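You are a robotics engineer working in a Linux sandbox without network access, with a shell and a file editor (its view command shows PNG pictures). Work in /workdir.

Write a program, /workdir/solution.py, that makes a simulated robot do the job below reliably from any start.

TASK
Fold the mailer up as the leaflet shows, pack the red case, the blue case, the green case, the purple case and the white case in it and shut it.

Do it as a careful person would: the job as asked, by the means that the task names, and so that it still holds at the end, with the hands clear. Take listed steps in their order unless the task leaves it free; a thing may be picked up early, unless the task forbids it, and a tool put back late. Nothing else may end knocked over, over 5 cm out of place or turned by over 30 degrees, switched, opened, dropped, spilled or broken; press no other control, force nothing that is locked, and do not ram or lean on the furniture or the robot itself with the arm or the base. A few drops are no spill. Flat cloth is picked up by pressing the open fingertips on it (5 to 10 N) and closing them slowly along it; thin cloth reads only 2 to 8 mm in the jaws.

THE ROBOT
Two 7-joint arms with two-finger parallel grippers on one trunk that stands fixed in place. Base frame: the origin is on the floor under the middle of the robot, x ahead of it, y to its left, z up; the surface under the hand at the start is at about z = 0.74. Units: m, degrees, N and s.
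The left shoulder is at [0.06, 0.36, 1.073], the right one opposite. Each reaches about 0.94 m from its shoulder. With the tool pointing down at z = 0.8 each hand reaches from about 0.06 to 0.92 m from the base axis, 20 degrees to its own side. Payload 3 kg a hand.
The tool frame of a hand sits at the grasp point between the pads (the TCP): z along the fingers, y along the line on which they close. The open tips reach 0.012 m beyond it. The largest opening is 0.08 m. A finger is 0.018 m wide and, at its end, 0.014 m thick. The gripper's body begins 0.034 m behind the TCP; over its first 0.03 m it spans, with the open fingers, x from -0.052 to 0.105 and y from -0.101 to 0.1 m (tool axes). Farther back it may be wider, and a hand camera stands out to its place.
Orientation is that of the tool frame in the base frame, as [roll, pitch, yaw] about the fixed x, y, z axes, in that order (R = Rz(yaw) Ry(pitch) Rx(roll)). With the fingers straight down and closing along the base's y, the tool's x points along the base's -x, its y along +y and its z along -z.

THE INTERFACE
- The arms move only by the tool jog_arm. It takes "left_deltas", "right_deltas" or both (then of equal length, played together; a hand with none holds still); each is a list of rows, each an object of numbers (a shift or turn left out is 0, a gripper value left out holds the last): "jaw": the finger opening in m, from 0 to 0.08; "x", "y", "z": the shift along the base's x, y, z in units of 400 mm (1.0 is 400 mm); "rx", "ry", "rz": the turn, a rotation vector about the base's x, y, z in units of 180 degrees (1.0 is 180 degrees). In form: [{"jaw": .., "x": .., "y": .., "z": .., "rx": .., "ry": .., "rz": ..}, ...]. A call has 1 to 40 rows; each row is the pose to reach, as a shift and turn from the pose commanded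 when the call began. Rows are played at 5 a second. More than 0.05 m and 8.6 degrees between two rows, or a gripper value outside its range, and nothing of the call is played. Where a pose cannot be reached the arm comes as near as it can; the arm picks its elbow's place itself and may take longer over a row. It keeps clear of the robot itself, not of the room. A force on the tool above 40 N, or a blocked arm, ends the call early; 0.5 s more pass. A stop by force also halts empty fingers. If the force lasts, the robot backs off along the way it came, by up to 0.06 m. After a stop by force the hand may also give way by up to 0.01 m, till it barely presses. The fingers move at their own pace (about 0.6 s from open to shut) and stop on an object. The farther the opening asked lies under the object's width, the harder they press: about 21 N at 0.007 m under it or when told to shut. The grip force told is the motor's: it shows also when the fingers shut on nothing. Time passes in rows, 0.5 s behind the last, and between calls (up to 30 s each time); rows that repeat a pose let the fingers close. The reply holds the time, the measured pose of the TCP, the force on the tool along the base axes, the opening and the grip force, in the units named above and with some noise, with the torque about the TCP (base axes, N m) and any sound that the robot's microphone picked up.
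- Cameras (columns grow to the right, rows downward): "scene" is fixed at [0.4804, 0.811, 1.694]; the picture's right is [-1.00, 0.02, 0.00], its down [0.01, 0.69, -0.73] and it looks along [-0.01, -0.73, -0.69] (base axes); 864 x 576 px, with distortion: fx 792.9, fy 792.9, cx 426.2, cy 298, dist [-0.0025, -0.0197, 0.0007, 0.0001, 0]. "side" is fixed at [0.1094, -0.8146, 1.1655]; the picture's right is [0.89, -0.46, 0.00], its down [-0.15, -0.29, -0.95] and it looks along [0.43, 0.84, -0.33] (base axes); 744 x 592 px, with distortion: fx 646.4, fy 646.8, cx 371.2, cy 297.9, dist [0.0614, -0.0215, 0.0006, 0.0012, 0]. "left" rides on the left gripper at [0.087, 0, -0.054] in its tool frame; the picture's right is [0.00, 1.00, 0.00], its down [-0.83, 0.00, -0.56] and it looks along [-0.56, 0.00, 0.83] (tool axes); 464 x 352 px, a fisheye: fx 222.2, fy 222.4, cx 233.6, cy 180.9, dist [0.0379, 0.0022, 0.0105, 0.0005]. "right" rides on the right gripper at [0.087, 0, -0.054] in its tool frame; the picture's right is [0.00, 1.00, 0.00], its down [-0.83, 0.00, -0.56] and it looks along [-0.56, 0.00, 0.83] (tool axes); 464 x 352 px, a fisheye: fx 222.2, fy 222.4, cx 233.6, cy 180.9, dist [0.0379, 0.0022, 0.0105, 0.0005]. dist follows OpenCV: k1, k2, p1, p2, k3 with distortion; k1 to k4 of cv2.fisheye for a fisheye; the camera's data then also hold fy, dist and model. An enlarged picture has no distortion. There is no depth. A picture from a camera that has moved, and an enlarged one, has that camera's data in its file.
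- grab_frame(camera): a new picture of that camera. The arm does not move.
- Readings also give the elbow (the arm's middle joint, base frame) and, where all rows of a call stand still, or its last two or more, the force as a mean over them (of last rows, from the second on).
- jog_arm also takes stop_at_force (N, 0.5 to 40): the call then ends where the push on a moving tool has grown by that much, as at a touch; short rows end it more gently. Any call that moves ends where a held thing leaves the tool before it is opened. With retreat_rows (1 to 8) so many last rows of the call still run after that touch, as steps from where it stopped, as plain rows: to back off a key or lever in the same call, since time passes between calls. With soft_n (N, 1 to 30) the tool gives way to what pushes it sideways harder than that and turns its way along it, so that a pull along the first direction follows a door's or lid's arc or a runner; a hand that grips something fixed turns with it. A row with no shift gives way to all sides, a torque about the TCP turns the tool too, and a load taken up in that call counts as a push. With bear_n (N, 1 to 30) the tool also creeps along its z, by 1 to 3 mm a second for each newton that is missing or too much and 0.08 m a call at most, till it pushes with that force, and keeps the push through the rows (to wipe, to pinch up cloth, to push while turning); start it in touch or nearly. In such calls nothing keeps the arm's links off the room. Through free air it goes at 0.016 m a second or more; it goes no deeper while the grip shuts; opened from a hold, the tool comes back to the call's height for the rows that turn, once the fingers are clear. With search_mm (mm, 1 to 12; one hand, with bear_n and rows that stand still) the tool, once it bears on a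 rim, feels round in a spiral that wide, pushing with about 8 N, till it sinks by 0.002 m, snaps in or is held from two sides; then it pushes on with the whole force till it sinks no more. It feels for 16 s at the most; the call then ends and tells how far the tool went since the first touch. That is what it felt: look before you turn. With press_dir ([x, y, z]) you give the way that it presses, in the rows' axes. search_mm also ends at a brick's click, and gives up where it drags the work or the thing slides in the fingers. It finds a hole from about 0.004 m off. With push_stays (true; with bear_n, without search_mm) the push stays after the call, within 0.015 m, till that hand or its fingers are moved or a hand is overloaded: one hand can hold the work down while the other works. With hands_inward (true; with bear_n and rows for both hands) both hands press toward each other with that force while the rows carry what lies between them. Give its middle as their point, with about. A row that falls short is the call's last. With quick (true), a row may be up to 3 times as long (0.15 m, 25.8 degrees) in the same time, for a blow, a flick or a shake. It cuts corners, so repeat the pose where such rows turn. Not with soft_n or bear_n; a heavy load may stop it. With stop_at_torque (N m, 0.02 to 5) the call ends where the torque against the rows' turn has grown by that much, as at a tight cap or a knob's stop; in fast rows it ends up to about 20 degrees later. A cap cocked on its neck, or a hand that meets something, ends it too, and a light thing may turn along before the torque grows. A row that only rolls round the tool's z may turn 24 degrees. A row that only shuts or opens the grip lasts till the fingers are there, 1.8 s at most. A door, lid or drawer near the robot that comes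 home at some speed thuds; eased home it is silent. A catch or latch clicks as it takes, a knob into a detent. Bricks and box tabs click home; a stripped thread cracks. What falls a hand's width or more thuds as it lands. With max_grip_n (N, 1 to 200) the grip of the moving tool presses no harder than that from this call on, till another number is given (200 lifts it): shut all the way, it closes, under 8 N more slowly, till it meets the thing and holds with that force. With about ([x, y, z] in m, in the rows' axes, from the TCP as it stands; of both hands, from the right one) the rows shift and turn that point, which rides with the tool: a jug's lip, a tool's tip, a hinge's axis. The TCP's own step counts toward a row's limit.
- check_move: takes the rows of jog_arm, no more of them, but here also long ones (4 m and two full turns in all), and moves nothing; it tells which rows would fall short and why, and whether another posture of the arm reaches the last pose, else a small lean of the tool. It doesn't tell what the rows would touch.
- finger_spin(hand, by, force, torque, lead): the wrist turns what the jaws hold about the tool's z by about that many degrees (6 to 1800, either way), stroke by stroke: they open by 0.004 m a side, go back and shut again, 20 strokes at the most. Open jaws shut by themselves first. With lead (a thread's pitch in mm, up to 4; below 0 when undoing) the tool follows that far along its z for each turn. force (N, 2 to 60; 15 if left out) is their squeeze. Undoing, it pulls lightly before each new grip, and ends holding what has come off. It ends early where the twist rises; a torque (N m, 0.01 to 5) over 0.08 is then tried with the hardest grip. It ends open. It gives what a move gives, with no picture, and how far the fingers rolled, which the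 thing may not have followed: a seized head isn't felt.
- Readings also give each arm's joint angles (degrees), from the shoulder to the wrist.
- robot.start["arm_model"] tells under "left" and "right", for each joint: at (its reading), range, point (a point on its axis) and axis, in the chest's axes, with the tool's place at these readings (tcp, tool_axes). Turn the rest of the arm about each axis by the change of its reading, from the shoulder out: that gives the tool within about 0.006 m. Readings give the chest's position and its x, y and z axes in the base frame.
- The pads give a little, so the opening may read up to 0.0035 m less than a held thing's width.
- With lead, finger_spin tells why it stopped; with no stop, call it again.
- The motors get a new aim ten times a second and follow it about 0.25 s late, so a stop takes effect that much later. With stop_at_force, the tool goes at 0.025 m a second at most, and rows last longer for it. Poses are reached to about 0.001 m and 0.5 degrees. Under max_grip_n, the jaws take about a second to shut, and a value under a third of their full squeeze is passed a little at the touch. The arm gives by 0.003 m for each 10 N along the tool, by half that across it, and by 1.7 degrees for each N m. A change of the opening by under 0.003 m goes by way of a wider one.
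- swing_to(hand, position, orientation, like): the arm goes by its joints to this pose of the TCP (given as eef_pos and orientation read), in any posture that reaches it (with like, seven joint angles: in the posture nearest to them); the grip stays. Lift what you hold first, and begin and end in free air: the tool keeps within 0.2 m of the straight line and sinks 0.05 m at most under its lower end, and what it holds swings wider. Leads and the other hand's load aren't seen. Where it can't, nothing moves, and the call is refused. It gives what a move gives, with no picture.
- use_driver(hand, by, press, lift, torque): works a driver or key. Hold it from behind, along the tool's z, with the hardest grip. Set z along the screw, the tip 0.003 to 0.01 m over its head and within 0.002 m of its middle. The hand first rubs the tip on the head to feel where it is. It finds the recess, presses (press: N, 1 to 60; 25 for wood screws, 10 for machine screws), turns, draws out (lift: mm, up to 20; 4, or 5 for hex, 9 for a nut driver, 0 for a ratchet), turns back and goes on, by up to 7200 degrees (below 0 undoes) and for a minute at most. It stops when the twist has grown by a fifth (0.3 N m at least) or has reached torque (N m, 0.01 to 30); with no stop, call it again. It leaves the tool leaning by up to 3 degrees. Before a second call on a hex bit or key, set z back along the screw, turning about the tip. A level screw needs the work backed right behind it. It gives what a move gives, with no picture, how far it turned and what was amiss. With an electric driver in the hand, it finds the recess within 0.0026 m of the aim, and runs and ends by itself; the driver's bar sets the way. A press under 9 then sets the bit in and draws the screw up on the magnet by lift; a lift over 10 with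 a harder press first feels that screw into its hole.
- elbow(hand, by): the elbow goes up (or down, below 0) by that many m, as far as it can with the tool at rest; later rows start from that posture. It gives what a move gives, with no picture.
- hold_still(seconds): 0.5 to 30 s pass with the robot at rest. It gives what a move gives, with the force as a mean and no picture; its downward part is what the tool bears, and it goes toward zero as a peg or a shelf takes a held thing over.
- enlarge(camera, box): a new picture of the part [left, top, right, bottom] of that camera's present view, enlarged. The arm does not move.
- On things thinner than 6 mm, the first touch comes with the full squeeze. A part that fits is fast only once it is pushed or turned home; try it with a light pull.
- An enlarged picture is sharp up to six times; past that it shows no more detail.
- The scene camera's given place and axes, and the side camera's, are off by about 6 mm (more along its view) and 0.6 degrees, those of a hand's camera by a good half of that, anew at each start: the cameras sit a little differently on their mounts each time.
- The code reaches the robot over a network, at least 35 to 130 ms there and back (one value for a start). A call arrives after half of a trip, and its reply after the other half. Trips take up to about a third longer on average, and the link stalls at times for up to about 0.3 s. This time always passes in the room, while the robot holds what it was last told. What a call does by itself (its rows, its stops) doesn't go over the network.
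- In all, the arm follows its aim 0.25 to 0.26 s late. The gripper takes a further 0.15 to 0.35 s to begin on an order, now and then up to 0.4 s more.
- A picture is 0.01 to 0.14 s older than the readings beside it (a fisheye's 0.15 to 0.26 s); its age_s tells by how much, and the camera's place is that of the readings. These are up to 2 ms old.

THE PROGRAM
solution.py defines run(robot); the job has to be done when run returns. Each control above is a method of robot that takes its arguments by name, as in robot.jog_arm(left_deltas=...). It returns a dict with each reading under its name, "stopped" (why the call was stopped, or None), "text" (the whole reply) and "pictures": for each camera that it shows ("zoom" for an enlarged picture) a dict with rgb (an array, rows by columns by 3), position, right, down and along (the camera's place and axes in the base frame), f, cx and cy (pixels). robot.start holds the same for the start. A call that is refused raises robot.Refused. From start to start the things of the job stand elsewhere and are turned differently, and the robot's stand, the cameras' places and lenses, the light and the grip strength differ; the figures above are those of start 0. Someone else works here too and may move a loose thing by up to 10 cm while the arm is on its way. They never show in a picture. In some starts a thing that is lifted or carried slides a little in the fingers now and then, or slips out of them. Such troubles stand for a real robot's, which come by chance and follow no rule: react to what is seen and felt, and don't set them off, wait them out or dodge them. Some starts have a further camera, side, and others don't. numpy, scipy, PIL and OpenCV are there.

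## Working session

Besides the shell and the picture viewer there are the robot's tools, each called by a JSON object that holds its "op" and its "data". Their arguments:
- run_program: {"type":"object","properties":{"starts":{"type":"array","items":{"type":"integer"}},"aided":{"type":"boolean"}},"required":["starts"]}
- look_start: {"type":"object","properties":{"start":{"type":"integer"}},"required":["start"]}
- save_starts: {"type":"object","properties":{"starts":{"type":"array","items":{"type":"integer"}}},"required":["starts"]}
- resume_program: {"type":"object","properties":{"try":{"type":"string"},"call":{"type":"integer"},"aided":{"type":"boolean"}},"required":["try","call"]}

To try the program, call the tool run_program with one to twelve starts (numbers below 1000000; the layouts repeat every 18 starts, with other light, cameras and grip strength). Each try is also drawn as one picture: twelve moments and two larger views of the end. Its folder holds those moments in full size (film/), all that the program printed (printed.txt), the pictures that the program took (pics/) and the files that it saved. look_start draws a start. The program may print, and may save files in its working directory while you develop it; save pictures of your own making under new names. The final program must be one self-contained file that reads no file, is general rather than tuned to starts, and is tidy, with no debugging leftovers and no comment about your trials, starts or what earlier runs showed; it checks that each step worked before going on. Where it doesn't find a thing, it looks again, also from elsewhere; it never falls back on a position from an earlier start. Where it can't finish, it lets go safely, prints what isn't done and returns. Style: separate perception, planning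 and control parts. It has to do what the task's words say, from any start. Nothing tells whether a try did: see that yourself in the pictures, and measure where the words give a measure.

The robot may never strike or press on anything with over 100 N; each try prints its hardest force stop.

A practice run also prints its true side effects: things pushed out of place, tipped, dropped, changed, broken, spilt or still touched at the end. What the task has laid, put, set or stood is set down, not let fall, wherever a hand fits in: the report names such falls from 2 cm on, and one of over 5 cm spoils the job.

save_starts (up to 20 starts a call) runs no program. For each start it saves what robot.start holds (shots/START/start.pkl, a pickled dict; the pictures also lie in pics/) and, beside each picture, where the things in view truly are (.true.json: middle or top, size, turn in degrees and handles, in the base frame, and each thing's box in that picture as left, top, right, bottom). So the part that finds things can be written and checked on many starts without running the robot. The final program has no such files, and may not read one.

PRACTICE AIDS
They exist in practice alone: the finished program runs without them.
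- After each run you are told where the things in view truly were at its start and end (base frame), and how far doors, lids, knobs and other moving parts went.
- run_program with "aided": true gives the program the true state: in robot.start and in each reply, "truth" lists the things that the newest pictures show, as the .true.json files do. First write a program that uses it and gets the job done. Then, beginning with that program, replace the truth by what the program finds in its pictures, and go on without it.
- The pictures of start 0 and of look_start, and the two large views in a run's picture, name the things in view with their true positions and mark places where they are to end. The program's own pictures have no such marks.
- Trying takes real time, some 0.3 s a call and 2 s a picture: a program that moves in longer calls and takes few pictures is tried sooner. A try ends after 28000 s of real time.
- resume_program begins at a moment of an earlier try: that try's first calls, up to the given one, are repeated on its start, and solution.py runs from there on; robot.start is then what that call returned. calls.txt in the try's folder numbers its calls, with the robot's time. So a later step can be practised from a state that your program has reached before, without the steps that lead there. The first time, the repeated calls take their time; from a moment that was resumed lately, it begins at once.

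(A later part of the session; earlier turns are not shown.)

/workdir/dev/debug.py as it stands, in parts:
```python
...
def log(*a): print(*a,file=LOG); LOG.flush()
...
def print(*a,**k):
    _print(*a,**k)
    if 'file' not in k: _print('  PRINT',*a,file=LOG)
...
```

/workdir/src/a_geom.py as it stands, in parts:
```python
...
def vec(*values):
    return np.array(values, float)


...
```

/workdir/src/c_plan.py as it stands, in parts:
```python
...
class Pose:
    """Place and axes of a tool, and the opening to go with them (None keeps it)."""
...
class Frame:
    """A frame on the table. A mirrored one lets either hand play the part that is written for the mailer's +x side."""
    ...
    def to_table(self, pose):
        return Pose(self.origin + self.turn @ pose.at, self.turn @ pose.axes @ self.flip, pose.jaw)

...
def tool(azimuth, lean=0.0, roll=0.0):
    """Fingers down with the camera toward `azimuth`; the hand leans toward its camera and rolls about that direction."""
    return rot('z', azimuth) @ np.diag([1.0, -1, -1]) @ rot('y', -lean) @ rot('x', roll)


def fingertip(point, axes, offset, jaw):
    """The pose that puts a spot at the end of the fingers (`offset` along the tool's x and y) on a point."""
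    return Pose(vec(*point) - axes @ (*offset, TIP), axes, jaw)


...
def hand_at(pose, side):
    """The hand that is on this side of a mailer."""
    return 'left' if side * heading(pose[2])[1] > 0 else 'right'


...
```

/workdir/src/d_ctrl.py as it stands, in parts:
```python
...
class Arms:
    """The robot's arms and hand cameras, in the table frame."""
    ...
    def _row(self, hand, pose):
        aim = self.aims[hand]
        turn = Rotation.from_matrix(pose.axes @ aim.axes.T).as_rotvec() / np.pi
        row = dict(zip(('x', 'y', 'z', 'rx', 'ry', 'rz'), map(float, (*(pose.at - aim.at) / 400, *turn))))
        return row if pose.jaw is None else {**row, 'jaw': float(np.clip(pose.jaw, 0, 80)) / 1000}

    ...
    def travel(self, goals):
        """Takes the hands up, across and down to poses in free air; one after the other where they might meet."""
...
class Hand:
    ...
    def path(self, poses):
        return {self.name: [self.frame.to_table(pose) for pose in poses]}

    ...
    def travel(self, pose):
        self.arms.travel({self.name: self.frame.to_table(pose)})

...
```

{"op": "run_program", "data": {"starts": [4,3,13,0], "aided": true}}

```text
start 4: the program ran to its end; ended at 416 s after 177 calls; force stops 3, the hardest at 40 N; side effects: none; picture: runs/059_start4/film.png
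truly, at the start (base frame, m): mailer middle [0.547, 0.011, 0.741], turned -76.0 degrees; red case middle [0.559, 0.287, 0.753], turned -109.0 degrees; mailer inside top [0.549, 0.012, 0.743], turned -76.0 degrees; blue case middle [0.748, 0.236, 0.753], turned 63.0 degrees; green case middle [0.633, 0.238, 0.753], turned -141.0 degrees; purple case middle [0.435, -0.18, 0.753], turned -25.0 degrees; white case middle [0.752, -0.123, 0.753], turned 8.0 degrees; mailer right back ear middle [0.647, -0.083, 0.741], turned to 0.0 degrees (shut 90.0, open 0.0); mailer right side middle [0.575, -0.101, 0.741], turned to 0.0 degrees (shut 90.0, open 0.0); mailer right lid wing middle [0.716, -0.056, 0.741], turned to 0.0 degrees (shut 90.0, open 0.0); wooden cloth tray middle [0.564, -0.32, 0.76], turned -90.0 degrees; mailer right front ear middle [0.501, -0.118, 0.741], turned to 0.0 degrees (shut 90.0, open 0.0); mailer back wall middle [0.621, 0.029, 0.741], turned to -0.0 degrees (shut 90.0, open 0.0); mailer lid middle [0.689, 0.045, 0.741], turned to -0.0 degrees (shut 90.0, open 0.0); casting flask middle [0.734, 0.48, 0.816], turned 90.0 degrees; mailer lid flap middle [0.752, 0.061, 0.741], turned to 0.0 degrees (shut 90.0, open 0.0)
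truly, at the end (base frame, m): mailer middle [0.476, 0.102, 0.742], turned -94.0 degrees; red case middle [0.559, 0.287, 0.753], turned -109.0 degrees; mailer inside top [0.478, 0.102, 0.743], turned -94.0 degrees; blue case middle [0.748, 0.236, 0.753], turned 63.0 degrees; green case middle [0.633, 0.239, 0.753], turned -141.0 degrees; purple case middle [0.435, -0.18, 0.753], turned -25.0 degrees; white case middle [0.752, -0.123, 0.753], turned 8.0 degrees; mailer left side middle [0.482, 0.199, 0.76], turned to 86.3 degrees (shut 90.0, open 0.0); mailer left back ear middle [0.537, 0.175, 0.762], turned to 81.4 degrees (shut 90.0, open 0.0); mailer right side middle [0.469, 0.004, 0.76], turned to 86.4 degrees (shut 90.0, open 0.0); mailer left front ear middle [0.425, 0.18, 0.761], turned to 84.0 degrees (shut 90.0, open 0.0); mailer right back ear middle [0.527, 0.022, 0.762], turned to 82.6 degrees (shut 90.0, open 0.0); mailer inner wall middle [0.414, 0.106, 0.784], turned to 71.1 degrees (shut 90.0, open 0.0); mailer wall top middle [0.397, 0.107, 0.775], turned to 35.3 degrees (shut 90.0, open 0.0); mailer right front ear middle [0.415, 0.031, 0.761], turned to 84.1 degrees (shut 90.0, open 0.0); mailer front wall middle [0.408, 0.106, 0.756], turned to 53.1 degrees (shut 90.0, open 0.0)
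truly, parts that move: mailer right back ear turns from 90 (shut) to 0 (open) degrees: 0 at the start, -24.9 to 144 on the way, 82.6 at the end; mailer right side turns from 90 (shut) to 0 (open) degrees: 0 at the start, 0 to 144.7 on the way, 86.4 at the end; mailer right lid wing turns from 90 (shut) to 0 (open) degrees: 0 at the start, 0 to 0.3 on the way, 0.3 at the end; mailer right front ear turns from 90 (shut) to 0 (open) degrees: 0 at the start, -24.9 to 142.4 on the way, 84.1 at the end; mailer back wall turns from 90 (shut) to 0 (open) degrees: -0 at the start, -0.2 to 2.2 on the way, 0.3 at the end; mailer lid turns from 90 (shut) to 0 (open) degrees: -0 at the start, -0.1 to 0.3 on the way, -0.1 at the end; mailer lid flap turns from 90 (shut) to 0 (open) degrees: 0 at the start, 0 to 0.6 on the way, 0.6 at the end; mailer left back ear turns from 90 (shut) to 0 (open) degrees: 0 at the start, -24.5 to 143.1 on the way, 81.4 at the end
Looking again: stopped in row 13 (right hand): the force on the tool passed its limit at 40 N (the readings are from after the stop); the commanded pose is now the measured one
Looking again: stopped in row 3 (left hand): the force on the tool passed its limit at 40 N (the readings are from after the stop); the commanded pose is now the measured one
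FAILED it did not work in 2 tries

start 3: the program ran to its end; ended at 398 s after 161 calls; force stops 3, the hardest at 57 N; side effects: none; picture: runs/059_start3/film.png
truly, at the start (base frame, m): mailer middle [0.48, 0.032, 0.741], turned 105.0 degrees; red case middle [0.535, 0.22, 0.753], turned 174.0 degrees; mailer inside top [0.478, 0.031, 0.743], turned 105.0 degrees; blue case middle [0.721, 0.057, 0.753], turned -71.0 degrees; green case middle [0.665, 0.14, 0.753], turned 166.0 degrees; purple case middle [0.594, -0.278, 0.753], turned 117.0 degrees; white case middle [0.696, -0.177, 0.753], turned -125.0 degrees; casting flask middle [0.734, 0.38, 0.816], turned 90.0 degrees; claw ring pattern middle [0.561, 0.387, 0.766], turned -99.0 degrees; claw ring pattern middle [0.561, 0.429, 0.766], turned -87.0 degrees; claw ring pattern middle [0.561, 0.471, 0.766], turned -95.0 degrees; drilled block middle [0.584, 0.45, 0.747], turned -90.0 degrees; crest ring pattern middle [0.607, 0.513, 0.766], turned -83.0 degrees; mailer right front ear middle [0.524, 0.162, 0.741], turned to 0.0 degrees (shut 90.0, open 0.0); claw ring pattern middle [0.561, 0.513, 0.766], turned -83.0 degrees; wooden cloth tray middle [0.564, -0.42, 0.76], turned -90.0 degrees
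truly, at the end (base frame, m): mailer middle [0.527, -0.031, 0.741], turned -67.0 degrees; red case middle [0.535, 0.22, 0.753], turned 174.0 degrees; mailer inside top [0.529, -0.03, 0.743], turned -67.0 degrees; blue case middle [0.752, 0.078, 0.753], turned -71.0 degrees; green case middle [0.677, 0.153, 0.753], turned 155.0 degrees; purple case middle [0.594, -0.278, 0.753], turned 117.0 degrees; white case middle [0.713, -0.195, 0.753], turned -90.0 degrees; mailer right front ear middle [0.507, -0.125, 0.764], turned to 82.8 degrees (shut 90.0, open 0.0); mailer left back ear middle [0.546, 0.065, 0.765], turned to 84.2 degrees (shut 90.0, open 0.0); mailer right side middle [0.567, -0.123, 0.76], turned to 77.0 degrees (shut 90.0, open 0.0); mailer inner wall middle [0.453, -0.063, 0.797], turned to 1.5 degrees (shut 90.0, open 0.0); mailer left side middle [0.487, 0.062, 0.76], turned to 75.5 degrees (shut 90.0, open 0.0); mailer wall top middle [0.456, -0.062, 0.776], turned to 25.9 degrees (shut 90.0, open 0.0); mailer right back ear middle [0.61, -0.082, 0.764], turned to 84.1 degrees (shut 90.0, open 0.0); mailer front wall middle [0.466, -0.057, 0.757], turned to 55.7 degrees (shut 90.0, open 0.0); mailer left front ear middle [0.445, 0.02, 0.765], turned to 83.2 degrees (shut 90.0, open 0.0)
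truly, parts that move: mailer right front ear turns from 90 (shut) to 0 (open) degrees: 0 at the start, -26.4 to 143.6 on the way, 82.8 at the end; mailer left front ear turns from 90 (shut) to 0 (open) degrees: -0 at the start, -27.9 to 144.8 on the way, 83.2 at the end; mailer inner wall turns from 90 (shut) to 0 (open) degrees: 0 at the start, -0.1 to 12.1 on the way, 1.5 at the end; mailer wall top turns from 90 (shut) to 0 (open) degrees: -0 at the start, -0.3 to 50.8 on the way, 25.9 at the end; mailer left side turns from 90 (shut) to 0 (open) degrees: 0 at the start, 0 to 146.2 on the way, 75.5 at the end; mailer front wall turns from 90 (shut) to 0 (open) degrees: -0 at the start, -0 to 97.5 on the way, 55.7 at the end; mailer right side turns from 90 (shut) to 0 (open) degrees: 0 at the start, 0 to 145.3 on the way, 77 at the end; mailer left back ear turns from 90 (shut) to 0 (open) degrees: 0 at the start, -27.9 to 148.2 on the way, 84.2 at the end
Looking again: stopped in row 5 (left hand): the force on the tool passed its limit at 40 N (the readings are from after the stop); the commanded pose is now the measured one
Looking again: stopped in row 9 (left hand): the force on the tool passed its limit at 40 N (the readings are from after the stop); the commanded pose is now the measured one
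Looking again: a pose was out of reach
Looking again: stopped in row 4 (right hand): the force on the tool passed its limit at 57 N (the readings are from after the stop); the commanded pose is now the measured one
FAILED it did not work in 2 tries

start 13: the program ran to its end; ended at 458 s after 197 calls; force stops 0; side effects: none; picture: runs/059_start13/film.png
truly, at the start (base frame, m): mailer middle [0.659, -0.095, 0.741], turned -107.0 degrees; red case middle [0.594, 0.107, 0.753], turned -44.0 degrees; mailer inside top [0.661, -0.095, 0.743], turned -107.0 degrees; blue case middle [0.77, 0.106, 0.753], turned -120.0 degrees; green case middle [0.7, 0.118, 0.753], turned -161.0 degrees; purple case middle [0.859, -0.291, 0.753], turned -78.0 degrees; white case middle [0.731, -0.323, 0.753], turned -137.0 degrees; mailer right side middle [0.625, -0.205, 0.741], turned to 0.0 degrees (shut 90.0, open 0.0); mailer right back ear middle [0.696, -0.227, 0.741], turned to 0.0 degrees (shut 90.0, open 0.0); mailer right front ear middle [0.552, -0.182, 0.741], turned to 0.0 degrees (shut 90.0, open 0.0); mailer right lid wing middle [0.769, -0.239, 0.741], turned to 0.0 degrees (shut 90.0, open 0.0); mailer left front ear middle [0.62, 0.037, 0.741], turned to 0.0 degrees (shut 90.0, open 0.0); wooden cloth tray middle [0.714, -0.47, 0.76], turned -90.0 degrees; mailer back wall middle [0.731, -0.117, 0.741], turned to -0.0 degrees (shut 90.0, open 0.0); mailer front wall middle [0.587, -0.073, 0.741], turned to -0.0 degrees (shut 90.0, open 0.0); mailer wall top middle [0.566, -0.066, 0.741], turned to -0.0 degrees (shut 90.0, open 0.0)
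truly, at the end (base frame, m): mailer middle [0.632, -0.161, 0.742], turned -87.0 degrees; red case middle [0.594, 0.107, 0.753], turned -44.0 degrees; mailer inside top [0.633, -0.161, 0.743], turned -87.0 degrees; blue case middle [0.786, 0.121, 0.753], turned 90.0 degrees; green case middle [0.7, 0.118, 0.753], turned -161.0 degrees; purple case middle [0.859, -0.291, 0.753], turned -78.0 degrees; white case middle [0.731, -0.323, 0.753], turned -137.0 degrees; mailer right side middle [0.636, -0.258, 0.76], turned to 86.6 degrees (shut 90.0, open 0.0); mailer right front ear middle [0.58, -0.238, 0.761], turned to 84.4 degrees (shut 90.0, open 0.0); mailer inner wall middle [0.57, -0.164, 0.784], turned to 71.5 degrees (shut 90.0, open 0.0); mailer right back ear middle [0.69, -0.235, 0.762], turned to 86.0 degrees (shut 90.0, open 0.0); mailer left side middle [0.627, -0.063, 0.76], turned to 86.1 degrees (shut 90.0, open 0.0); mailer wall top middle [0.553, -0.165, 0.775], turned to 34.7 degrees (shut 90.0, open 0.0); mailer front wall middle [0.564, -0.164, 0.757], turned to 54.4 degrees (shut 90.0, open 0.0); mailer left back ear middle [0.683, -0.082, 0.762], turned to 83.5 degrees (shut 90.0, open 0.0); mailer left front ear middle [0.573, -0.088, 0.761], turned to 84.1 degrees (shut 90.0, open 0.0)
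truly, parts that move: mailer right side turns from 90 (shut) to 0 (open) degrees: 0 at the start, 0 to 145.3 on the way, 86.6 at the end; mailer right back ear turns from 90 (shut) to 0 (open) degrees: 0 at the start, -26.4 to 150.9 on the way, 86 at the end; mailer right front ear turns from 90 (shut) to 0 (open) degrees: 0 at the start, -26.5 to 137.8 on the way, 84.4 at the end; mailer right lid wing turns from 90 (shut) to 0 (open) degrees: 0 at the start, 0 to 0 on the way, 0 at the end; mailer left front ear turns from 90 (shut) to 0 (open) degrees: 0 at the start, -24.3 to 140.9 on the way, 84.1 at the end; mailer back wall turns from 90 (shut) to 0 (open) degrees: -0 at the start, -0.2 to 2.2 on the way, 0 at the end; mailer front wall turns from 90 (shut) to 0 (open) degrees: -0 at the start, -0 to 95.2 on the way, 54.4 at the end; mailer wall top turns from 90 (shut) to 0 (open) degrees: -0 at the start, -0 to 62.3 on the way, 34.7 at the end
FAILED it did not work in 2 tries

start 0: the program ran to its end; ended at 349 s after 148 calls; force stops 0; side effects: none; picture: runs/059_start0/film.png
truly, at the start (base frame, m): mailer middle [0.489, -0.114, 0.741], turned -69.0 degrees; red case middle [0.492, 0.09, 0.753], turned -16.0 degrees; mailer inside top [0.49, -0.113, 0.743], turned -69.0 degrees; blue case middle [0.728, 0.063, 0.753], turned -87.0 degrees; green case middle [0.41, 0.102, 0.753], turned -126.0 degrees; purple case middle [0.701, -0.251, 0.753], turned 151.0 degrees; white case middle [0.586, -0.29, 0.753], turned -14.0 degrees; wooden cloth tray middle [0.564, -0.42, 0.76], turned -90.0 degrees; casting flask middle [0.734, 0.38, 0.816], turned 90.0 degrees; mailer right side middle [0.53, -0.221, 0.741], turned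 to 0.0 degrees (shut 90.0, open 0.0); mailer right front ear middle [0.459, -0.248, 0.741], turned to 0.0 degrees (shut 90.0, open 0.0); mailer right back ear middle [0.599, -0.194, 0.741], turned to 0.0 degrees (shut 90.0, open 0.0); mailer left lid wing middle [0.589, 0.037, 0.741], turned to 0.0 degrees (shut 90.0, open 0.0); claw ring pattern middle [0.561, 0.387, 0.766], turned -99.0 degrees; mailer right lid wing middle [0.664, -0.159, 0.741], turned to 0.0 degrees (shut 90.0, open 0.0); mailer left back ear middle [0.517, 0.02, 0.741], turned to 0.0 degrees (shut 90.0, open 0.0)
truly, at the end (base frame, m): mailer middle [0.46, -0.102, 0.742], turned -89.0 degrees; red case middle [0.487, 0.129, 0.753], turned -2.0 degrees; mailer inside top [0.462, -0.102, 0.743], turned -89.0 degrees; blue case middle [0.728, 0.063, 0.753], turned -87.0 degrees; green case middle [0.398, 0.129, 0.753], turned 177.0 degrees; purple case middle [0.701, -0.251, 0.753], turned 151.0 degrees; white case middle [0.586, -0.29, 0.753], turned -14.0 degrees; mailer right side middle [0.462, -0.2, 0.76], turned to 84.3 degrees (shut 90.0, open 0.0); mailer right back ear middle [0.517, -0.178, 0.762], turned to 83.2 degrees (shut 90.0, open 0.0); mailer left back ear middle [0.532, 0.001, 0.759], turned to -10.9 degrees (shut 90.0, open 0.0); mailer left side middle [0.458, -0.004, 0.76], turned to 85.2 degrees (shut 90.0, open 0.0); mailer right front ear middle [0.405, -0.179, 0.762], turned to 80.8 degrees (shut 90.0, open 0.0); mailer left front ear middle [0.385, -0.015, 0.761], turned to 24.7 degrees (shut 90.0, open 0.0); mailer left lid wing middle [0.606, 0.006, 0.742], turned to 0.0 degrees (shut 90.0, open 0.0); mailer right lid wing middle [0.61, -0.205, 0.742], turned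 to 0.2 degrees (shut 90.0, open 0.0); mailer back wall middle [0.535, -0.101, 0.742], turned to 0.0 degrees (shut 90.0, open 0.0)
truly, parts that move: mailer right side turns from 90 (shut) to 0 (open) degrees: 0 at the start, 0 to 145.6 on the way, 84.3 at the end; mailer right front ear turns from 90 (shut) to 0 (open) degrees: 0 at the start, -27.3 to 140.8 on the way, 80.8 at the end; mailer right back ear turns from 90 (shut) to 0 (open) degrees: 0 at the start, -27.3 to 145.3 on the way, 83.2 at the end; mailer left lid wing turns from 90 (shut) to 0 (open) degrees: 0 at the start, 0 to 0 on the way, 0 at the end; mailer right lid wing turns from 90 (shut) to 0 (open) degrees: 0 at the start, 0 to 0.2 on the way, 0.2 at the end; mailer left back ear turns from 90 (shut) to 0 (open) degrees: 0 at the start, -24.6 to 0.1 on the way, -10.9 at the end; mailer back wall turns from 90 (shut) to 0 (open) degrees: -0 at the start, -0 to 0.2 on the way, 0 at the end; mailer lid turns from 90 (shut) to 0 (open) degrees: -0 at the start, -0.1 to -0 on the way, -0.1 at the end
Looking again: the finger slipped over the edge of the card
Looking again: a pose was out of reach
Looking again: a pose was out of reach
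Looking again: a pose was out of reach
Looking again: a pose was out of reach
FAILED it did not work in 4 tries
```

```bash
cd /workdir && ./lg 059_start13 4 | head -34;  ./lg 059_start4 4 | sed -n '7,22p'; ./lg 059_start3 4 | sed -n '5,16p'; grep -h -B2 'OOR' runs/059_start0/log.txt | head -12 | cut -c1-250;  grep -h -B1 'passed its' runs/059_start[34]/log.txt | cut -c1-200
```

```text
== 059_start13
#### 4 folding and latching the front wall (call 115, 293 s)
117 300s lower<touch |l -59,85.2,21.0 F0,-0,-0 j79.9 | 
118 303s touch<pin |l -59,85.9,16.9 F1,-0,0 j79.9 |  touch
119 304s pin<pin_card |l -59,87.4,16.1 F-4,-7,22 j79.9 |  M1.4,2.6,-89 t0
121 311s lower<raise_front |l y88.1 F28 |r 61,-177.5,-7.1 F0,-0,0 j27.8 | 
122 316s raise_front<fold_front |l y88.4 F28 |r 63,-162.1,-7.0 F1,-1,0 j27.8 |  touch
123 322s raise_front<fold_front |l y89.3 F27 |r 63,-143.0,48.6 F-0,-2,-1 j27.6 | fw=28 wt=9 iw=8 bw=2 M2.5,4.6,-89 t2
124 326s raise_front<fold_front |l y89.3 F26 |r 62,-80.8,77.6 F0,-2,3 j27.6 | fw=85 bw=0 fe+=88 M2.5,4.6,-89 t0
125 332s wait<raise_front |l y89.4 F27 |r y-80.9 F3 | wt=7 iw=6
126 334s raise_front<fold_front |l y89.4 F27 |r 61,-68.3,74.9 F-0,-2,5 j27.3 | fw=93 wt=12 iw=9 fe+=104
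127 336s raise_front<fold_front |l y89.5 F26 |r 61,-58.5,69.6 F-1,-1,7 j27.4 | wt=26 iw=12 fe+=111
128 338s raise_front<fold_front |l y89.5 F26 |r 61,-52.3,61.3 F-1,-3,11 j27.4 | wt=47 fe+=104
129 340s raise_front<fold_front |l y89.5 F28 |r 61,-49.6,54.8 F-0,-2,20 j28.1 | iw=29
130 341s press_inner_wall<fold_front |l y89.7 F28 |r 62,-44.9,53.6 F-1,-4,6 j31.7 | wt=50 iw=24 fe+=112
131 343s press_inner_wall<fold_front |l y89.7 F28 |r 61,-41.8,53.9 F4,-9,23 j30.7 | iw=30 fe+=118
132 345s press_inner_wall<fold_front |l y89.7 F28 |r 61,-44.5,53.8 F-1,-2,5 j31.6 | iw=23 fe+=112
133 346s press_inner_wall<fold_front |l y89.7 F28 |r 61,-41.5,52.9 F3,-9,21 j31.0 | iw=37 s+=79 fe+=116
134 348s press_inner_wall<fold_front |l y89.8 F29 |r 61,-44.2,53.0 F-0,-2,4 j31.8 | iw=28 fe+=104
135 350s press_inner_wall<fold_front |l y89.8 F28 |r 61,-41.3,51.7 F2,-7,18 j31.3 | iw=42
136 352s press_inner_wall<fold_front |l y89.8 F29 |r 62,-43.8,53.8 F-1,-0,4 j32.2 | iw=31 fe+=99
137 353s press_inner_wall<fold_front |l y89.8 F28 |r 62,-40.5,49.6 F1,-4,13 j31.6 | wt=53 iw=46
138 355s press_inner_wall<fold_front |l y89.8 F29 |r 61,-38.2,43.3 F0,0,9 j32.0 | fw=91 wt=46 iw=72 s+=81 fe+=96
139 356s press_inner_wall<fold_front |l y89.8 F29 |r 62,-37.7,38.8 F-1,1,8 j32.2 | iw=80
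140 359s press_inner_wall<fold_front |l y89.8 F29 |r 62,-38.5,32.8 F0,2,5 j30.9 | fw=88 wt=49 iw=88 fe+=90
141 360s press_inner_wall<fold_front |l y89.8 F29 |r 62,-39.0,26.8 F-0,3,4 j30.4 | iw=95 s+=84
142 362s press_inner_wall<fold_front |l y89.8 F29 |r 62,-38.2,20.3 F0,2,1 j30.6 | 
143 363s press_inner_wall<fold_front |l y89.8 F29 |r 62,-38.6,16.6 F0,2,2 j30.6 | iw=97
144 365s squeeze_front<fold_front |l y89.6 F29 |r 62,-40.2,15.3 F-1,5,0 j27.1 | iw=102
145 366s squeeze_front<fold_front |l y89.4 F29 |r 62,-42.4,15.2 F-2,5,0 j23.6 | wt=47 iw=108
146 368s squeeze_front<fold_front |l y89.2 F29 |r 62,-45.0,15.4 F-3,5,-0 j19.1 | iw=114
147 370s squeeze_front<fold_front |l y89.4 F29 |r 62,-47.1,16.3 F-1,3,0 j14.8 | fw=90 wt=50 iw=120 s+=86 stopped in row 3 (right hand): the held thing left the tool; the commanded pose is no
148 372s squeeze_front<fold_front |l y89.1 F30 |r 62,-50.6,19.7 F-1,6,-3 j15.8 | iw=123
149 374s grip<squeeze_front |l y88.9 F30 |r 62,-51.3,19.3 F-1,6,-1 j9.2 | wt=57 M1.4,2.6,-90 t0
114 294s raise_front<fold_front |l 61,-165.6,-4.8 F0,1,-0 j27.6 |r y86.1 F28 |  touch
115 300s raise_front<fold_front |l 62,-146.4,49.9 F2,-2,-2 j27.5 |r y87.5 F30 | fw=27 wt=9 iw=8 M0.3,2.0,-94 t2
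116 304s raise_front<fold_front |l 62,-81.1,78.9 F-1,-2,2 j27.6 |r y87.5 F29 | fw=88 wt=7 iw=6 fe-=89 M0.3,2.0,-94 t0
117 310s wait<raise_front |r y87.6 F29 | 
118 312s raise_front<fold_front |l 62,-68.3,76.3 F1,-3,3 j27.2 |r y87.6 F30 | fw=93 wt=14 iw=11 s+=82 fe-=107
119 314s raise_front<fold_front |l 62,-58.4,69.8 F2,-2,6 j27.2 |r y87.7 F30 | wt=32 fe-=111
120 316s raise_front<fold_front |l 62,-52.7,61.7 F3,-5,9 j27.3 |r y87.7 F27 | wt=50 fe-=103
121 318s raise_front<fold_front |l 62,-49.7,53.0 F2,-3,16 j27.4 |r y87.7 F27 | wt=66 iw=15
122 320s press_inner_wall<fold_front |l 62,-43.8,54.8 F1,-3,3 j31.3 |r y87.8 F28 | iw=9
123 321s press_inner_wall<fold_front |l 62,-41.2,51.1 F1,-5,12 j31.0 |r y87.8 F28 | iw=28 s-=83
124 323s press_inner_wall<fold_front |l 61,-38.9,44.1 F-1,-2,12 j31.2 |r y87.9 F28 | wt=54 iw=61 fe-=99
125 325s press_inner_wall<fold_front |l 61,-38.7,40.0 F1,-2,8 j32.0 |r y87.9 F28 | wt=61 fe-=96
126 327s press_inner_wall<fold_front |l 61,-39.2,35.4 F1,-3,8 j31.0 |r y87.9 F29 | iw=69
127 329s press_inner_wall<fold_front |l 61,-41.6,28.9 F0,-6,7 j30.0 |r y88.3 F28 | fw=86 iw=82 s-=86 fe-=89 M0.5,4.0,-94 t0 stopped in row 6 (left hand): the held thing left the tool; the co
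128 331s press_inner_wall<fold_front |l 62,-40.8,19.4 F0,1,2 j29.9 |r y88.3 F28 | iw=85
129 332s press_inner_wall<fold_front |l 62,-40.6,16.7 F0,2,2 j29.9 |r y88.3 F28 | 
132 326s pin<pin_card |l -58,85.9,16.2 F-4,-6,23 j80.1 | 
134 332s lower<raise_front |l y86.2 F30 |r 63,-178.7,-5.0 F0,0,0 j28.3 | 
135 337s raise_front<fold_front |l y86.5 F30 |r 62,-164.4,-5.0 F1,0,0 j28.3 |  touch
136 342s raise_front<fold_front |l y87.8 F27 |r 63,-145.1,50.3 F1,-2,-1 j27.9 | fw=27 wt=10 iw=8 M1.7,3.6,-89 t2
137 347s raise_front<fold_front |l y87.8 F27 |r 61,-79.8,79.5 F-1,-1,-1 j27.9 | fw=88 wt=7 iw=6 fe+=89 M1.7,3.6,-89 t0
138 352s wait<raise_front |l y87.9 F27 | 
139 354s raise_front<fold_front |l y88.1 F26 |r 62,-66.5,77.0 F0,-5,2 j27.5 | fw=92 wt=14 iw=11 fe+=108
140 356s raise_front<fold_front |l y88.1 F27 |r 62,-63.5,75.3 F1,-4,5 j27.7 | wt=17 fe+=111 right hand OOR: row 4 (row 4: the arm would meet the other arm; short by 0.003 m and 0.0 degrees)
141 356s raise_front<fold_front |l y88.1 F27 |r 62,-63.5,75.3 F-0,-3,6 j27.7 |  right hand OOR: row 1 (row 1: the arm would meet the other arm; short by 0.011 m and 0.0 degrees)
  PRINT Looking again: a pose was out of reach
  FIT 2v matched 0.97 cpu 3.4 err [-0.3  0.  -0.4] s-=88/82 fw=50/52 wt=17/5 iw=-7/1
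146 368s lower<touch |l -58,84.8,20.5 F-1,-0,0 j80.1 | 
109 270s travel<travel |l 128,-84.1,57.1 F0,-1,0 j0.3 |r y0.7 F22 | 
110 271s lower<fold_ear |l 128,-83.5,34.7 F1,0,0 j0.3 |r y0.7 F21 | 
111 274s fold_ear<fold_ears |l 85,-87.8,34.8 F-0,-1,0 j0.3 |r y0.8 F21 | s-=90 fe-=45 left hand OOR: row 9 (row 9: the arm would meet the other arm; short by 0.005 m and 0.0 degrees)
112 278s wait<fold_ear |r y0.9 F21 | 
113 279s fold_ear<fold_ears |l 85,-87.7,34.8 F1,-1,-0 j0.3 |r y1.0 F20 |  left hand OOR: row 1 (row 1: the arm would meet the other arm; short by 0.022 m and 0.0 degrees)
--
121 296s travel<travel |l 128,-84.2,59.0 F-0,0,-1 j0.0 |r y0.5 F21 | 
122 298s lower<fold_ear |l 128,-83.9,36.5 F0,-0,-1 j0.0 |r y0.5 F22 | 
123 300s fold_ear<fold_ears |l 85,-88.4,35.4 F1,-0,0 j0.0 |r y0.6 F20 | fe-=46 left hand OOR: row 9 (row 9: the arm would meet the other arm; short by 0.005 m and 0.0 degrees)
124 305s wait<fold_ear |r y0.8 F20 | 
125 306s fold_ear<fold_ears |l 85,-88.5,35.4 F0,-1,-0 j0.0 |r y0.8 F20 |  left hand OOR: row 1 (row 1: the arm would meet the other arm; short by 0.022 m and 0.0 degrees)
--
16 30s touch<pry_up |l 148,-0.1,12.7 F-1,0,0 j0.0 |r y-1.4 F28 |  touch
17 31s pry_up<fold_panel |l 145,-1.2,12.2 F1,1,2 j0.0 |  stopped in row 5 (left hand): passed its at 40 N 
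  PRINT Looking again: stopped in row 5 (left hand): the force on the tool passed its limit at 40 N (the readings are from after the stop); the commanded pose is now the measured one
--
26 50s lower<touch |l 148,-0.5,17.4 F1,-0,0 j0.0 |r y-2.4 F29 |  M0.6,-2.2,105 t0
27 52s touch<pry_up |l 149,-1.0,12.5 F0,-1,0 j13.9 |r y-2.5 F3 |  stopped in row 9 (left hand): passed its at 40 N 
  PRINT Looking again: stopped in row 9 (left hand): the force on the tool passed its limit at 40 N (the readings are from after the stop); the commanded pose is now the measured one
--
157 393s press_inner_wall<fold_front |l y90.0 F28 |r 64,-50.1,57.1 F6,-19,15 j29.1 | iw=8 M2.8,6.8,-74 t0
158 395s press_inner_wall<fold_front |r 64,-46.8,61.1 F2,-1,8 j31.5 | fw=94 wt=47 fe+=107 M2.4,8.9,-72 t0 stopped in row 4 (right hand): passed its at 57 N 
  PRINT Looking again: stopped in row 4 (right hand): the force on the tool passed its limit at 57 N (the readings are from after the stop); the commanded pose is now the measured one
--
86 222s lower<fold_ear |l 126,83.6,35.2 F0,-0,0 j0.1 |r y4.1 F21 | 
87 225s fold_ear<fold_ears |l 79,80.0,35.6 F-0,0,0 j0.1 | s-=90 be-=28 M-20.4,-2.3,-94 t0 stopped in row 13 (right hand): passed its at 40 N 
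  PRINT Looking again: stopped in row 13 (right hand): the force on the tool passed its limit at 40 N (the readings are from after the stop); the commanded pose is now the measured one
--
172 410s latch_front<fold_front |l 62,-49.7,16.5 F2,-1,20 j9.1 | wt=64 iw=116
173 412s latch_front<fold_front |l 61,-49.6,15.0 F-2,-1,4 j9.1 |  stopped in row 3 (left hand): passed its at 40 N 
  PRINT Looking again: stopped in row 3 (left hand): the force on the tool passed its limit at 40 N (the readings are from after the stop); the commanded pose is now the measured one
174 413s grip<let_go |l 409,128.7,15.3 F-0,0,2 j20.6 | wt=49 iw=111 M454.0,66.0,-93 t0 stopped in row 1 (left hand): passed its at 40 N 
```

```bash
cd /workdir && ls runs/059_start0/film runs/059_start3/film; grep -E '^(111|123|135|147) ' runs/059_start0/log.txt | cut -c1-60; sed -n '10,30p' runs/059_start3/log.txt | cut -c1-170
```

```text
runs/059_start0/film:
00_0s.png
01_24s.png
02_45s.png
03_65s.png
04_89s.png
05_124s.png
06_147s.png
07_174s.png
08_209s.png
09_252s.png
10_298s.png
11_349s.png

runs/059_start3/film:
00_0s.png
01_23s.png
02_52s.png
03_76s.png
04_94s.png
05_117s.png
06_158s.png
07_193s.png
08_232s.png
09_276s.png
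10_347s.png
11_398s.png
111 274s fold_ear<fold_ears |l 85,-87.8,34.8 F-0,-1,0 j0.3 |
123 300s fold_ear<fold_ears |l 85,-88.4,35.4 F1,-0,0 j0.0 |r
135 326s fold_ear<fold_ears |l 86,-89.6,36.3 F1,1,-1 j0.0 |r
13 23s pin<pin_card |r -59,-0.9,16.1 F-2,8,24 j35.4 | 
14 25s travel<travel |l 147,-0.9,57.7 F1,1,0 j0.0 |r y-1.1 F30 | 
15 28s lower<touch |l 148,0.7,16.3 F-0,0,-0 j0.0 |r y-1.3 F27 | 
16 30s touch<pry_up |l 148,-0.1,12.7 F-1,0,0 j0.0 |r y-1.4 F28 |  touch
17 31s pry_up<fold_panel |l 145,-1.2,12.2 F1,1,2 j0.0 |  stopped in row 5 (left hand): passed its at 40 N 
  PRINT Looking again: stopped in row 5 (left hand): the force on the tool passed its limit at 40 N (the readings are from after the stop); the commanded pose is now the 
18 34s travel<views |l 127,10.5,170.1 F-0,0,-0 j79.7 |r -126,76.4,176.2 F-1,1,-0 j79.7 | 
  FIT 2v matched 0.98 cpu 2.3 err [-1.  -0.2 -0.4] s+=-1/0 fe+=-0/-0 be+=-0/0
  CASES  white:[764. -64.] m0.64 e131.7 a21
21 39s travel<travel |l 206,-10.3,200.0 F0,-0,0 j79.7 |r -60,-3.6,57.8 F0,0,-0 j35.6 | 
22 41s lower<touch |r -59,-1.9,21.9 F-1,-0,0 j35.6 | 
23 44s touch<pin |r -59,-1.7,16.8 F1,0,0 j35.6 |  touch
24 45s pin<pin_card |r -59,-2.1,16.1 F-2,7,24 j35.1 | 
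25 47s travel<travel |l 149,-0.7,58.1 F0,-0,1 j0.0 |r y-2.3 F28 | 
26 50s lower<touch |l 148,-0.5,17.4 F1,-0,0 j0.0 |r y-2.4 F29 |  M0.6,-2.2,105 t0
27 52s touch<pry_up |l 149,-1.0,12.5 F0,-1,0 j13.9 |r y-2.5 F3 |  stopped in row 9 (left hand): passed its at 40 N 
  PRINT Looking again: stopped in row 9 (left hand): the force on the tool passed its limit at 40 N (the readings are from after the stop); the commanded pose is now the 
28 55s travel<views |l 125,10.6,169.9 F-0,0,0 j79.9 |r -125,73.6,174.9 F-0,1,0 j79.6 | 
  FIT 2v matched 0.98 cpu 2.0 err [-2.  -0.7 -0.5] s+=-0/0 fe+=-0/-0 be+=-0/0
  CASES  white:[695.  -2.] m0.63 e174.8 a-38
31 61s travel<approach |l 236,-17.7,199.8 F0,-1,-1 j79.9 |r -88,-198.8,81.7 F0,-0,0 j51.8 | 
```

View /workdir/runs/059_start0/film.png

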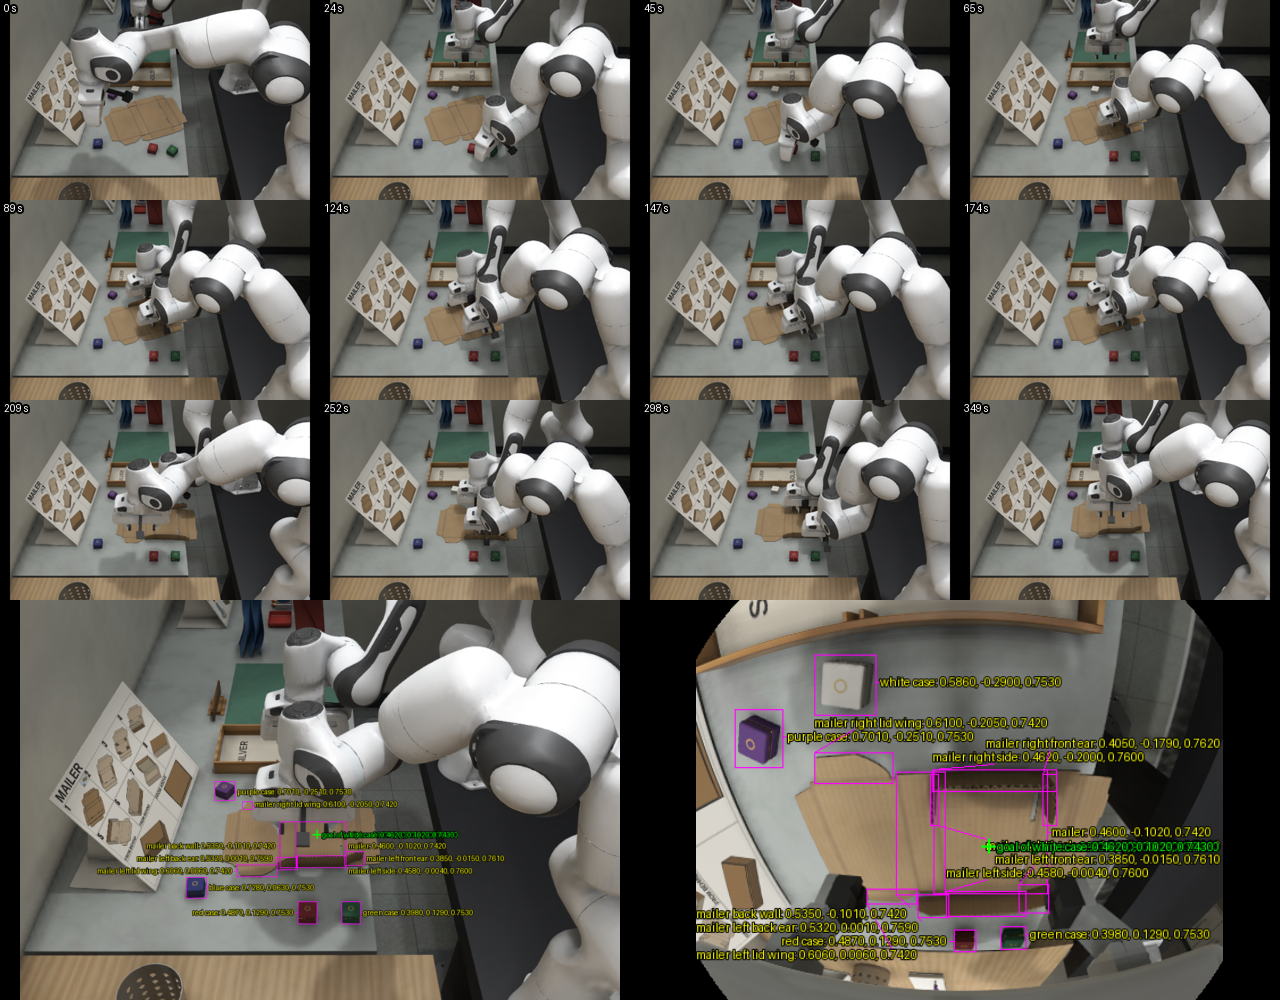

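View /workdir/runs/059_start3/film/02_52s.png

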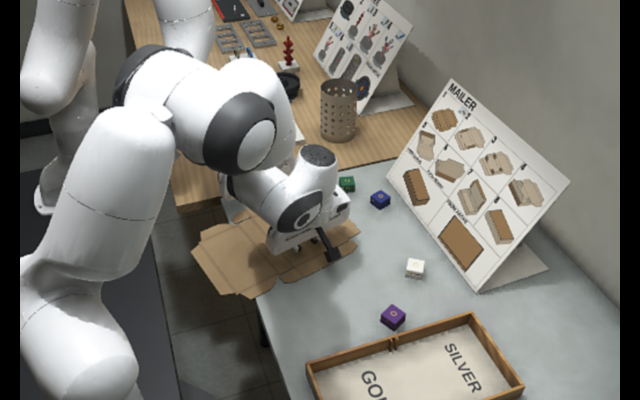

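```bash
cd /workdir && python3 - <<'E'
import pickle
S=pickle.load(open('shots/3/start.pkl','rb')) if __import__('os').path.exists('shots/3/start.pkl') else None
print(S.keys()); import pprint; pprint.pprint(S['arm_model'],width=200,compact=True)
E
grep -h -c 'passed its' runs/05*/log.txt | tr '\n' ' '; grep -h 'passed its' runs/05[5-8]*/log.txt | cut -c1-170
```

```text
dict_keys(['stopped', 'text', 'time', 'left_eef_pos', 'left_orientation', 'left_wrist_force', 'left_moment', 'left_opening', 'left_grasp_force', 'left_joint angles', 'left_elbow', 'right_eef_pos', 'right_orientation', 'right_wrist_force', 'right_moment', 'right_opening', 'right_grasp_force', 'right_joint angles', 'right_elbow', 'chest position', 'chest axes', 'pictures', 'arm_model'])
{'left': {'at': [5.45, 9.42, 0.08, 119.69, -0.02, 50.89, 5.56],
          'axis': [[0.0, 0.0, -1.0], [0.095, 0.9955, 0.0], [-0.163, 0.0155, -0.9865], [0.0963, 0.9954, -0.0002], [-0.7723, 0.0749, 0.6308], [0.0965, 0.9953, 0.0], [0.0, 0.0, 1.0]],
          'point': [[0.06, 0.36, 0.0], [0.06, 0.36, 0.0], [0.1115, 0.3551, 0.3117], [0.1925, 0.3472, 0.2982], [0.5409, 0.3135, 0.12], [0.5409, 0.3135, 0.12], [0.6285, 0.305, 0.013]],
          'range': [[-164.0, 164.0], [-99.0, 99.0], [-164.0, 164.0], [6.0, 174.0], [-164.0, 164.0], [-33.0, 179.0], [-209.0, 119.0]],
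          'slides': [False, False, False, False, False, False, False],
          'tcp': [0.6285, 0.305, -0.087],
          'tool_axes': [[-1.0, -0.0004, 0.0], [-0.0004, 1.0, 0.0], [0.0, 0.0, -1.0]]},
 'right': {'at': [5.36, -1.07, 3.86, 124.39, 0.08, 56.67, 9.15],
           'axis': [[0.0, 0.0, 1.0], [-0.0934, 0.9956, 0.0], [-0.0186, -0.0017, 0.9998], [-0.1602, 0.9871, -0.0013], [0.8249, 0.1332, -0.5494], [-0.1594, 0.9872, 0.0], [0.0001, 0.0, -1.0]],
           'point': [[0.06, -0.36, 0.0], [0.06, -0.36, 0.0], [0.0541, -0.3606, 0.3159], [0.1356, -0.3473, 0.3175], [0.497, -0.2888, 0.1755], [0.497, -0.2888, 0.1755], [0.5839, -0.2748, 0.0685]],
           'range': [[-164.0, 164.0], [-99.0, 99.0], [-164.0, 164.0], [6.0, 174.0], [-164.0, 164.0], [-33.0, 179.0], [-209.0, 119.0]],
           'slides': [False, False, False, False, False, False, False],
           'tcp': [0.5839, -0.2748, -0.0315],
           'tool_axes': [[-1.0, -0.0004, -0.0001], [-0.0004, 1.0, 0.0], [0.0001, 0.0, -1.0]]}}
0 0 0 0 0 0 0 0 0 0 2 0 2 0 0 4 0 0 2 0 0 2 0 0 6 5 62 138s fold_panel:1065<fold_sides |l 143,1.3,12.4 F-0,0,1 j0.0 |  stopped in row 1 (left hand): the force on the tool passed its limit at 40 N (the readings are from aft
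  PRINT Looking again: stopped in row 1 (left hand): the force on the tool passed its limit at 40 N (the readings are from after the stop); the commanded pose is now the 
52 121s fold_panel:1065<fold_sides |l 145,0.6,12.3 F0,-2,2 j13.9 |r F4 |  stopped in row 1 (left hand): the force on the tool passed its limit at 40 N (the readings are f
  PRINT Looking again: stopped in row 1 (left hand): the force on the tool passed its limit at 40 N (the readings are from after the stop); the commanded pose is now the 
59 154s fold_ear<fold_ears |l 79,75.7,35.0 F-0,-0,-0 j0.0 | be+=30 M-18.4,-7.8,108 t0 stopped in row 14 (right hand): the force on the tool passed its limit at 40 N (the 
  PRINT Looking again: stopped in row 14 (right hand): the force on the tool passed its limit at 40 N (the readings are from after the stop); the commanded pose is now th
91 237s fold_ear<fold_ears |r 83,78.5,34.3 F-0,-1,-2 j0.0 | be-=25 M-14.9,-5.8,104 t0 stopped in row 13 (left hand): the force on the tool passed its limit at 40 N (the r
  PRINT Looking again: stopped in row 13 (left hand): the force on the tool passed its limit at 40 N (the readings are from after the stop); the commanded pose is now the
105 262s fold_ear<fold_ears |l 75,79.1,36.2 F-0,-0,-0 j0.0 |r F4 | s-=89 be-=57 M-8.6,-2.9,-92 t0 stopped in row 14 (right hand): the force on the tool passed its limit a
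  PRINT Looking again: stopped in row 14 (right hand): the force on the tool passed its limit at 40 N (the readings are from after the stop); the commanded pose is now th
68 174s fold_ear<fold_ears |l F4 |r 80,81.6,35.7 F-1,-1,0 j0.0 | be+=25 M-22.2,-4.0,-87 t0 stopped in row 13 (left hand): the force on the tool passed its limit at 40 N (
  PRINT Looking again: stopped in row 13 (left hand): the force on the tool passed its limit at 40 N (the readings are from after the stop); the commanded pose is now the
```

```bash
cd /workdir && grep -B3 'stopped in row 1 (left' runs/055*/log.txt | cut -c1-150 | grep -v PRINT; cat > x/near.py <<'E'

def run(robot):
    A=Arms(robot)
    for st in (435,-100),(435,70),(585,-80):
        for lean in 0,10,-6:
          for side in 1,-1:
            F=Frame((*st,-90),side); lead,pin=hand_at((*st,-90),side),hand_at((*st,-90),-side); o=''
            A.travel({pin:F.to_table(fingertip((-75,0,150),tool(180,lean),(0,0),36)),lead:F.to_table(Pose(vec(170,0,182),tool(0),0))})
            for dy,dz in (-150,60),(-150,20),(-88,20),(-45,20),(0,20),(45,20),(85,20),(150,20):
                xs=np.arange(150,20,-5.); P=[Pose(vec(170,dy,162+dz),tool(0))]+[Pose(vec(x,dy,162+dz),tool(0)) for x in xs]
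                r=robot.check_move(**{lead+'_deltas':[A._row(lead,F.to_table(p)) for p in P]})['text']
                m=re.search(r'rows? (\d+)',r); o+=f' {75+xs[max(0,int(m[1])-2)]:4.0f}' if m and 'other arm' in r else '   ok' if not m else '    ?'
            log(st,lean,'lead',lead[0],o,np.round(A.readings[pin+'_joint angles'])[[0,2,4]])
    log(r)
E
./mk dev 8 x/near.py
```

```text
runs/055_start0/log.txt-59 130s pry_up:1043<fold_panel<fold_sides |l 141,0.0,12.7 F11,-0,5 j0.0 |r F29 | 
runs/055_start0/log.txt-60 136s pry_up:1052<fold_panel<fold_sides |l 125,-0.1,39.4 F0,1,1 j0.0 |r F28 | s-=13
runs/055_start0/log.txt-61 137s pry_up:1053<fold_panel<fold_sides |l 145,1.0,35.0 F0,1,1 j0.0 |r F30 | 
runs/055_start0/log.txt:62 138s fold_panel:1065<fold_sides |l 143,1.3,12.4 F-0,0,1 j0.0 |  stopped in row 1 (left hand): the force on the tool passed 
--
runs/055_start4/log.txt-49 113s pry_up:1043<fold_panel<fold_sides |l 142,0.0,12.2 F15,-2,6 j0.2 |r F28 | 
runs/055_start4/log.txt-50 119s pry_up:1052<fold_panel<fold_sides |l 129,0.8,39.3 F8,0,4 j0.2 |r F28 | s-=51
runs/055_start4/log.txt-51 120s pry_up:1053<fold_panel<fold_sides |l 146,-0.8,33.5 F-1,-0,-0 j0.2 |r F29 | s-=22
runs/055_start4/log.txt:52 121s fold_panel:1065<fold_sides |l 145,0.6,12.3 F0,-2,2 j13.9 |r F4 |  stopped in row 1 (left hand): the force on the tool 
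```

{"op": "run_program", "data": {"starts": [4], "aided": true}}

```text
start 4: the program ran to its end; ended at 51 s after 162 calls; force stops 0; side effects: none; picture: runs/060_start4/film.png
truly, at the start (base frame, m): mailer middle [0.547, 0.011, 0.741], turned -76.0 degrees; red case middle [0.559, 0.287, 0.753], turned -109.0 degrees; mailer inside top [0.549, 0.012, 0.743], turned -76.0 degrees; blue case middle [0.748, 0.236, 0.753], turned 63.0 degrees; green case middle [0.633, 0.238, 0.753], turned -141.0 degrees; purple case middle [0.435, -0.18, 0.753], turned -25.0 degrees; white case middle [0.752, -0.123, 0.753], turned 8.0 degrees; mailer right back ear middle [0.647, -0.083, 0.741], turned to 0.0 degrees (shut 90.0, open 0.0); mailer right side middle [0.575, -0.101, 0.741], turned to 0.0 degrees (shut 90.0, open 0.0); mailer right lid wing middle [0.716, -0.056, 0.741], turned to 0.0 degrees (shut 90.0, open 0.0); wooden cloth tray middle [0.564, -0.32, 0.76], turned -90.0 degrees; mailer right front ear middle [0.501, -0.118, 0.741], turned to 0.0 degrees (shut 90.0, open 0.0); mailer back wall middle [0.621, 0.029, 0.741], turned to -0.0 degrees (shut 90.0, open 0.0); mailer lid middle [0.689, 0.045, 0.741], turned to -0.0 degrees (shut 90.0, open 0.0); casting flask middle [0.734, 0.48, 0.816], turned 90.0 degrees; mailer lid flap middle [0.752, 0.061, 0.741], turned to 0.0 degrees (shut 90.0, open 0.0)
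truly, at the end (base frame, m): mailer middle [0.547, 0.011, 0.741], turned -76.0 degrees; red case middle [0.559, 0.287, 0.753], turned -109.0 degrees; mailer inside top [0.549, 0.012, 0.743], turned -76.0 degrees; blue case middle [0.748, 0.236, 0.753], turned 63.0 degrees; green case middle [0.633, 0.238, 0.753], turned -141.0 degrees; purple case middle [0.435, -0.18, 0.753], turned -25.0 degrees; white case middle [0.752, -0.123, 0.753], turned 8.0 degrees; mailer right side middle [0.575, -0.101, 0.741], turned to 0.0 degrees (shut 90.0, open 0.0); mailer right front ear middle [0.501, -0.118, 0.741], turned to 0.0 degrees (shut 90.0, open 0.0); mailer right back ear middle [0.647, -0.083, 0.741], turned to 0.0 degrees (shut 90.0, open 0.0); mailer left back ear middle [0.593, 0.14, 0.741], turned to 0.0 degrees (shut 90.0, open 0.0); mailer back wall middle [0.621, 0.029, 0.741], turned to -0.0 degrees (shut 90.0, open 0.0); mailer left side middle [0.52, 0.123, 0.741], turned to 0.0 degrees (shut 90.0, open 0.0); mailer left lid wing middle [0.666, 0.148, 0.741], turned to 0.0 degrees (shut 90.0, open 0.0); mailer lid middle [0.689, 0.045, 0.741], turned to -0.0 degrees (shut 90.0, open 0.0); wooden cloth tray middle [0.564, -0.32, 0.76], turned -90.0 degrees
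truly, parts that move: mailer right back ear turns from 90 (shut) to 0 (open) degrees: 0 at the start, 0 to 0 on the way, 0 at the end; mailer right side turns from 90 (shut) to 0 (open) degrees: 0 at the start, 0 to 0 on the way, 0 at the end; mailer right lid wing turns from 90 (shut) to 0 (open) degrees: 0 at the start, 0 to 0 on the way, 0 at the end; mailer right front ear turns from 90 (shut) to 0 (open) degrees: 0 at the start, 0 to 0 on the way, 0 at the end; mailer back wall turns from 90 (shut) to 0 (open) degrees: -0 at the start, -0 to -0 on the way, -0 at the end; mailer lid turns from 90 (shut) to 0 (open) degrees: -0 at the start, -0 to -0 on the way, -0 at the end; mailer lid flap turns from 90 (shut) to 0 (open) degrees: 0 at the start, 0 to 0 on the way, 0 at the end; mailer inner wall turns from 90 (shut) to 0 (open) degrees: -0 at the start, -0 to -0 on the way, -0 at the end
```

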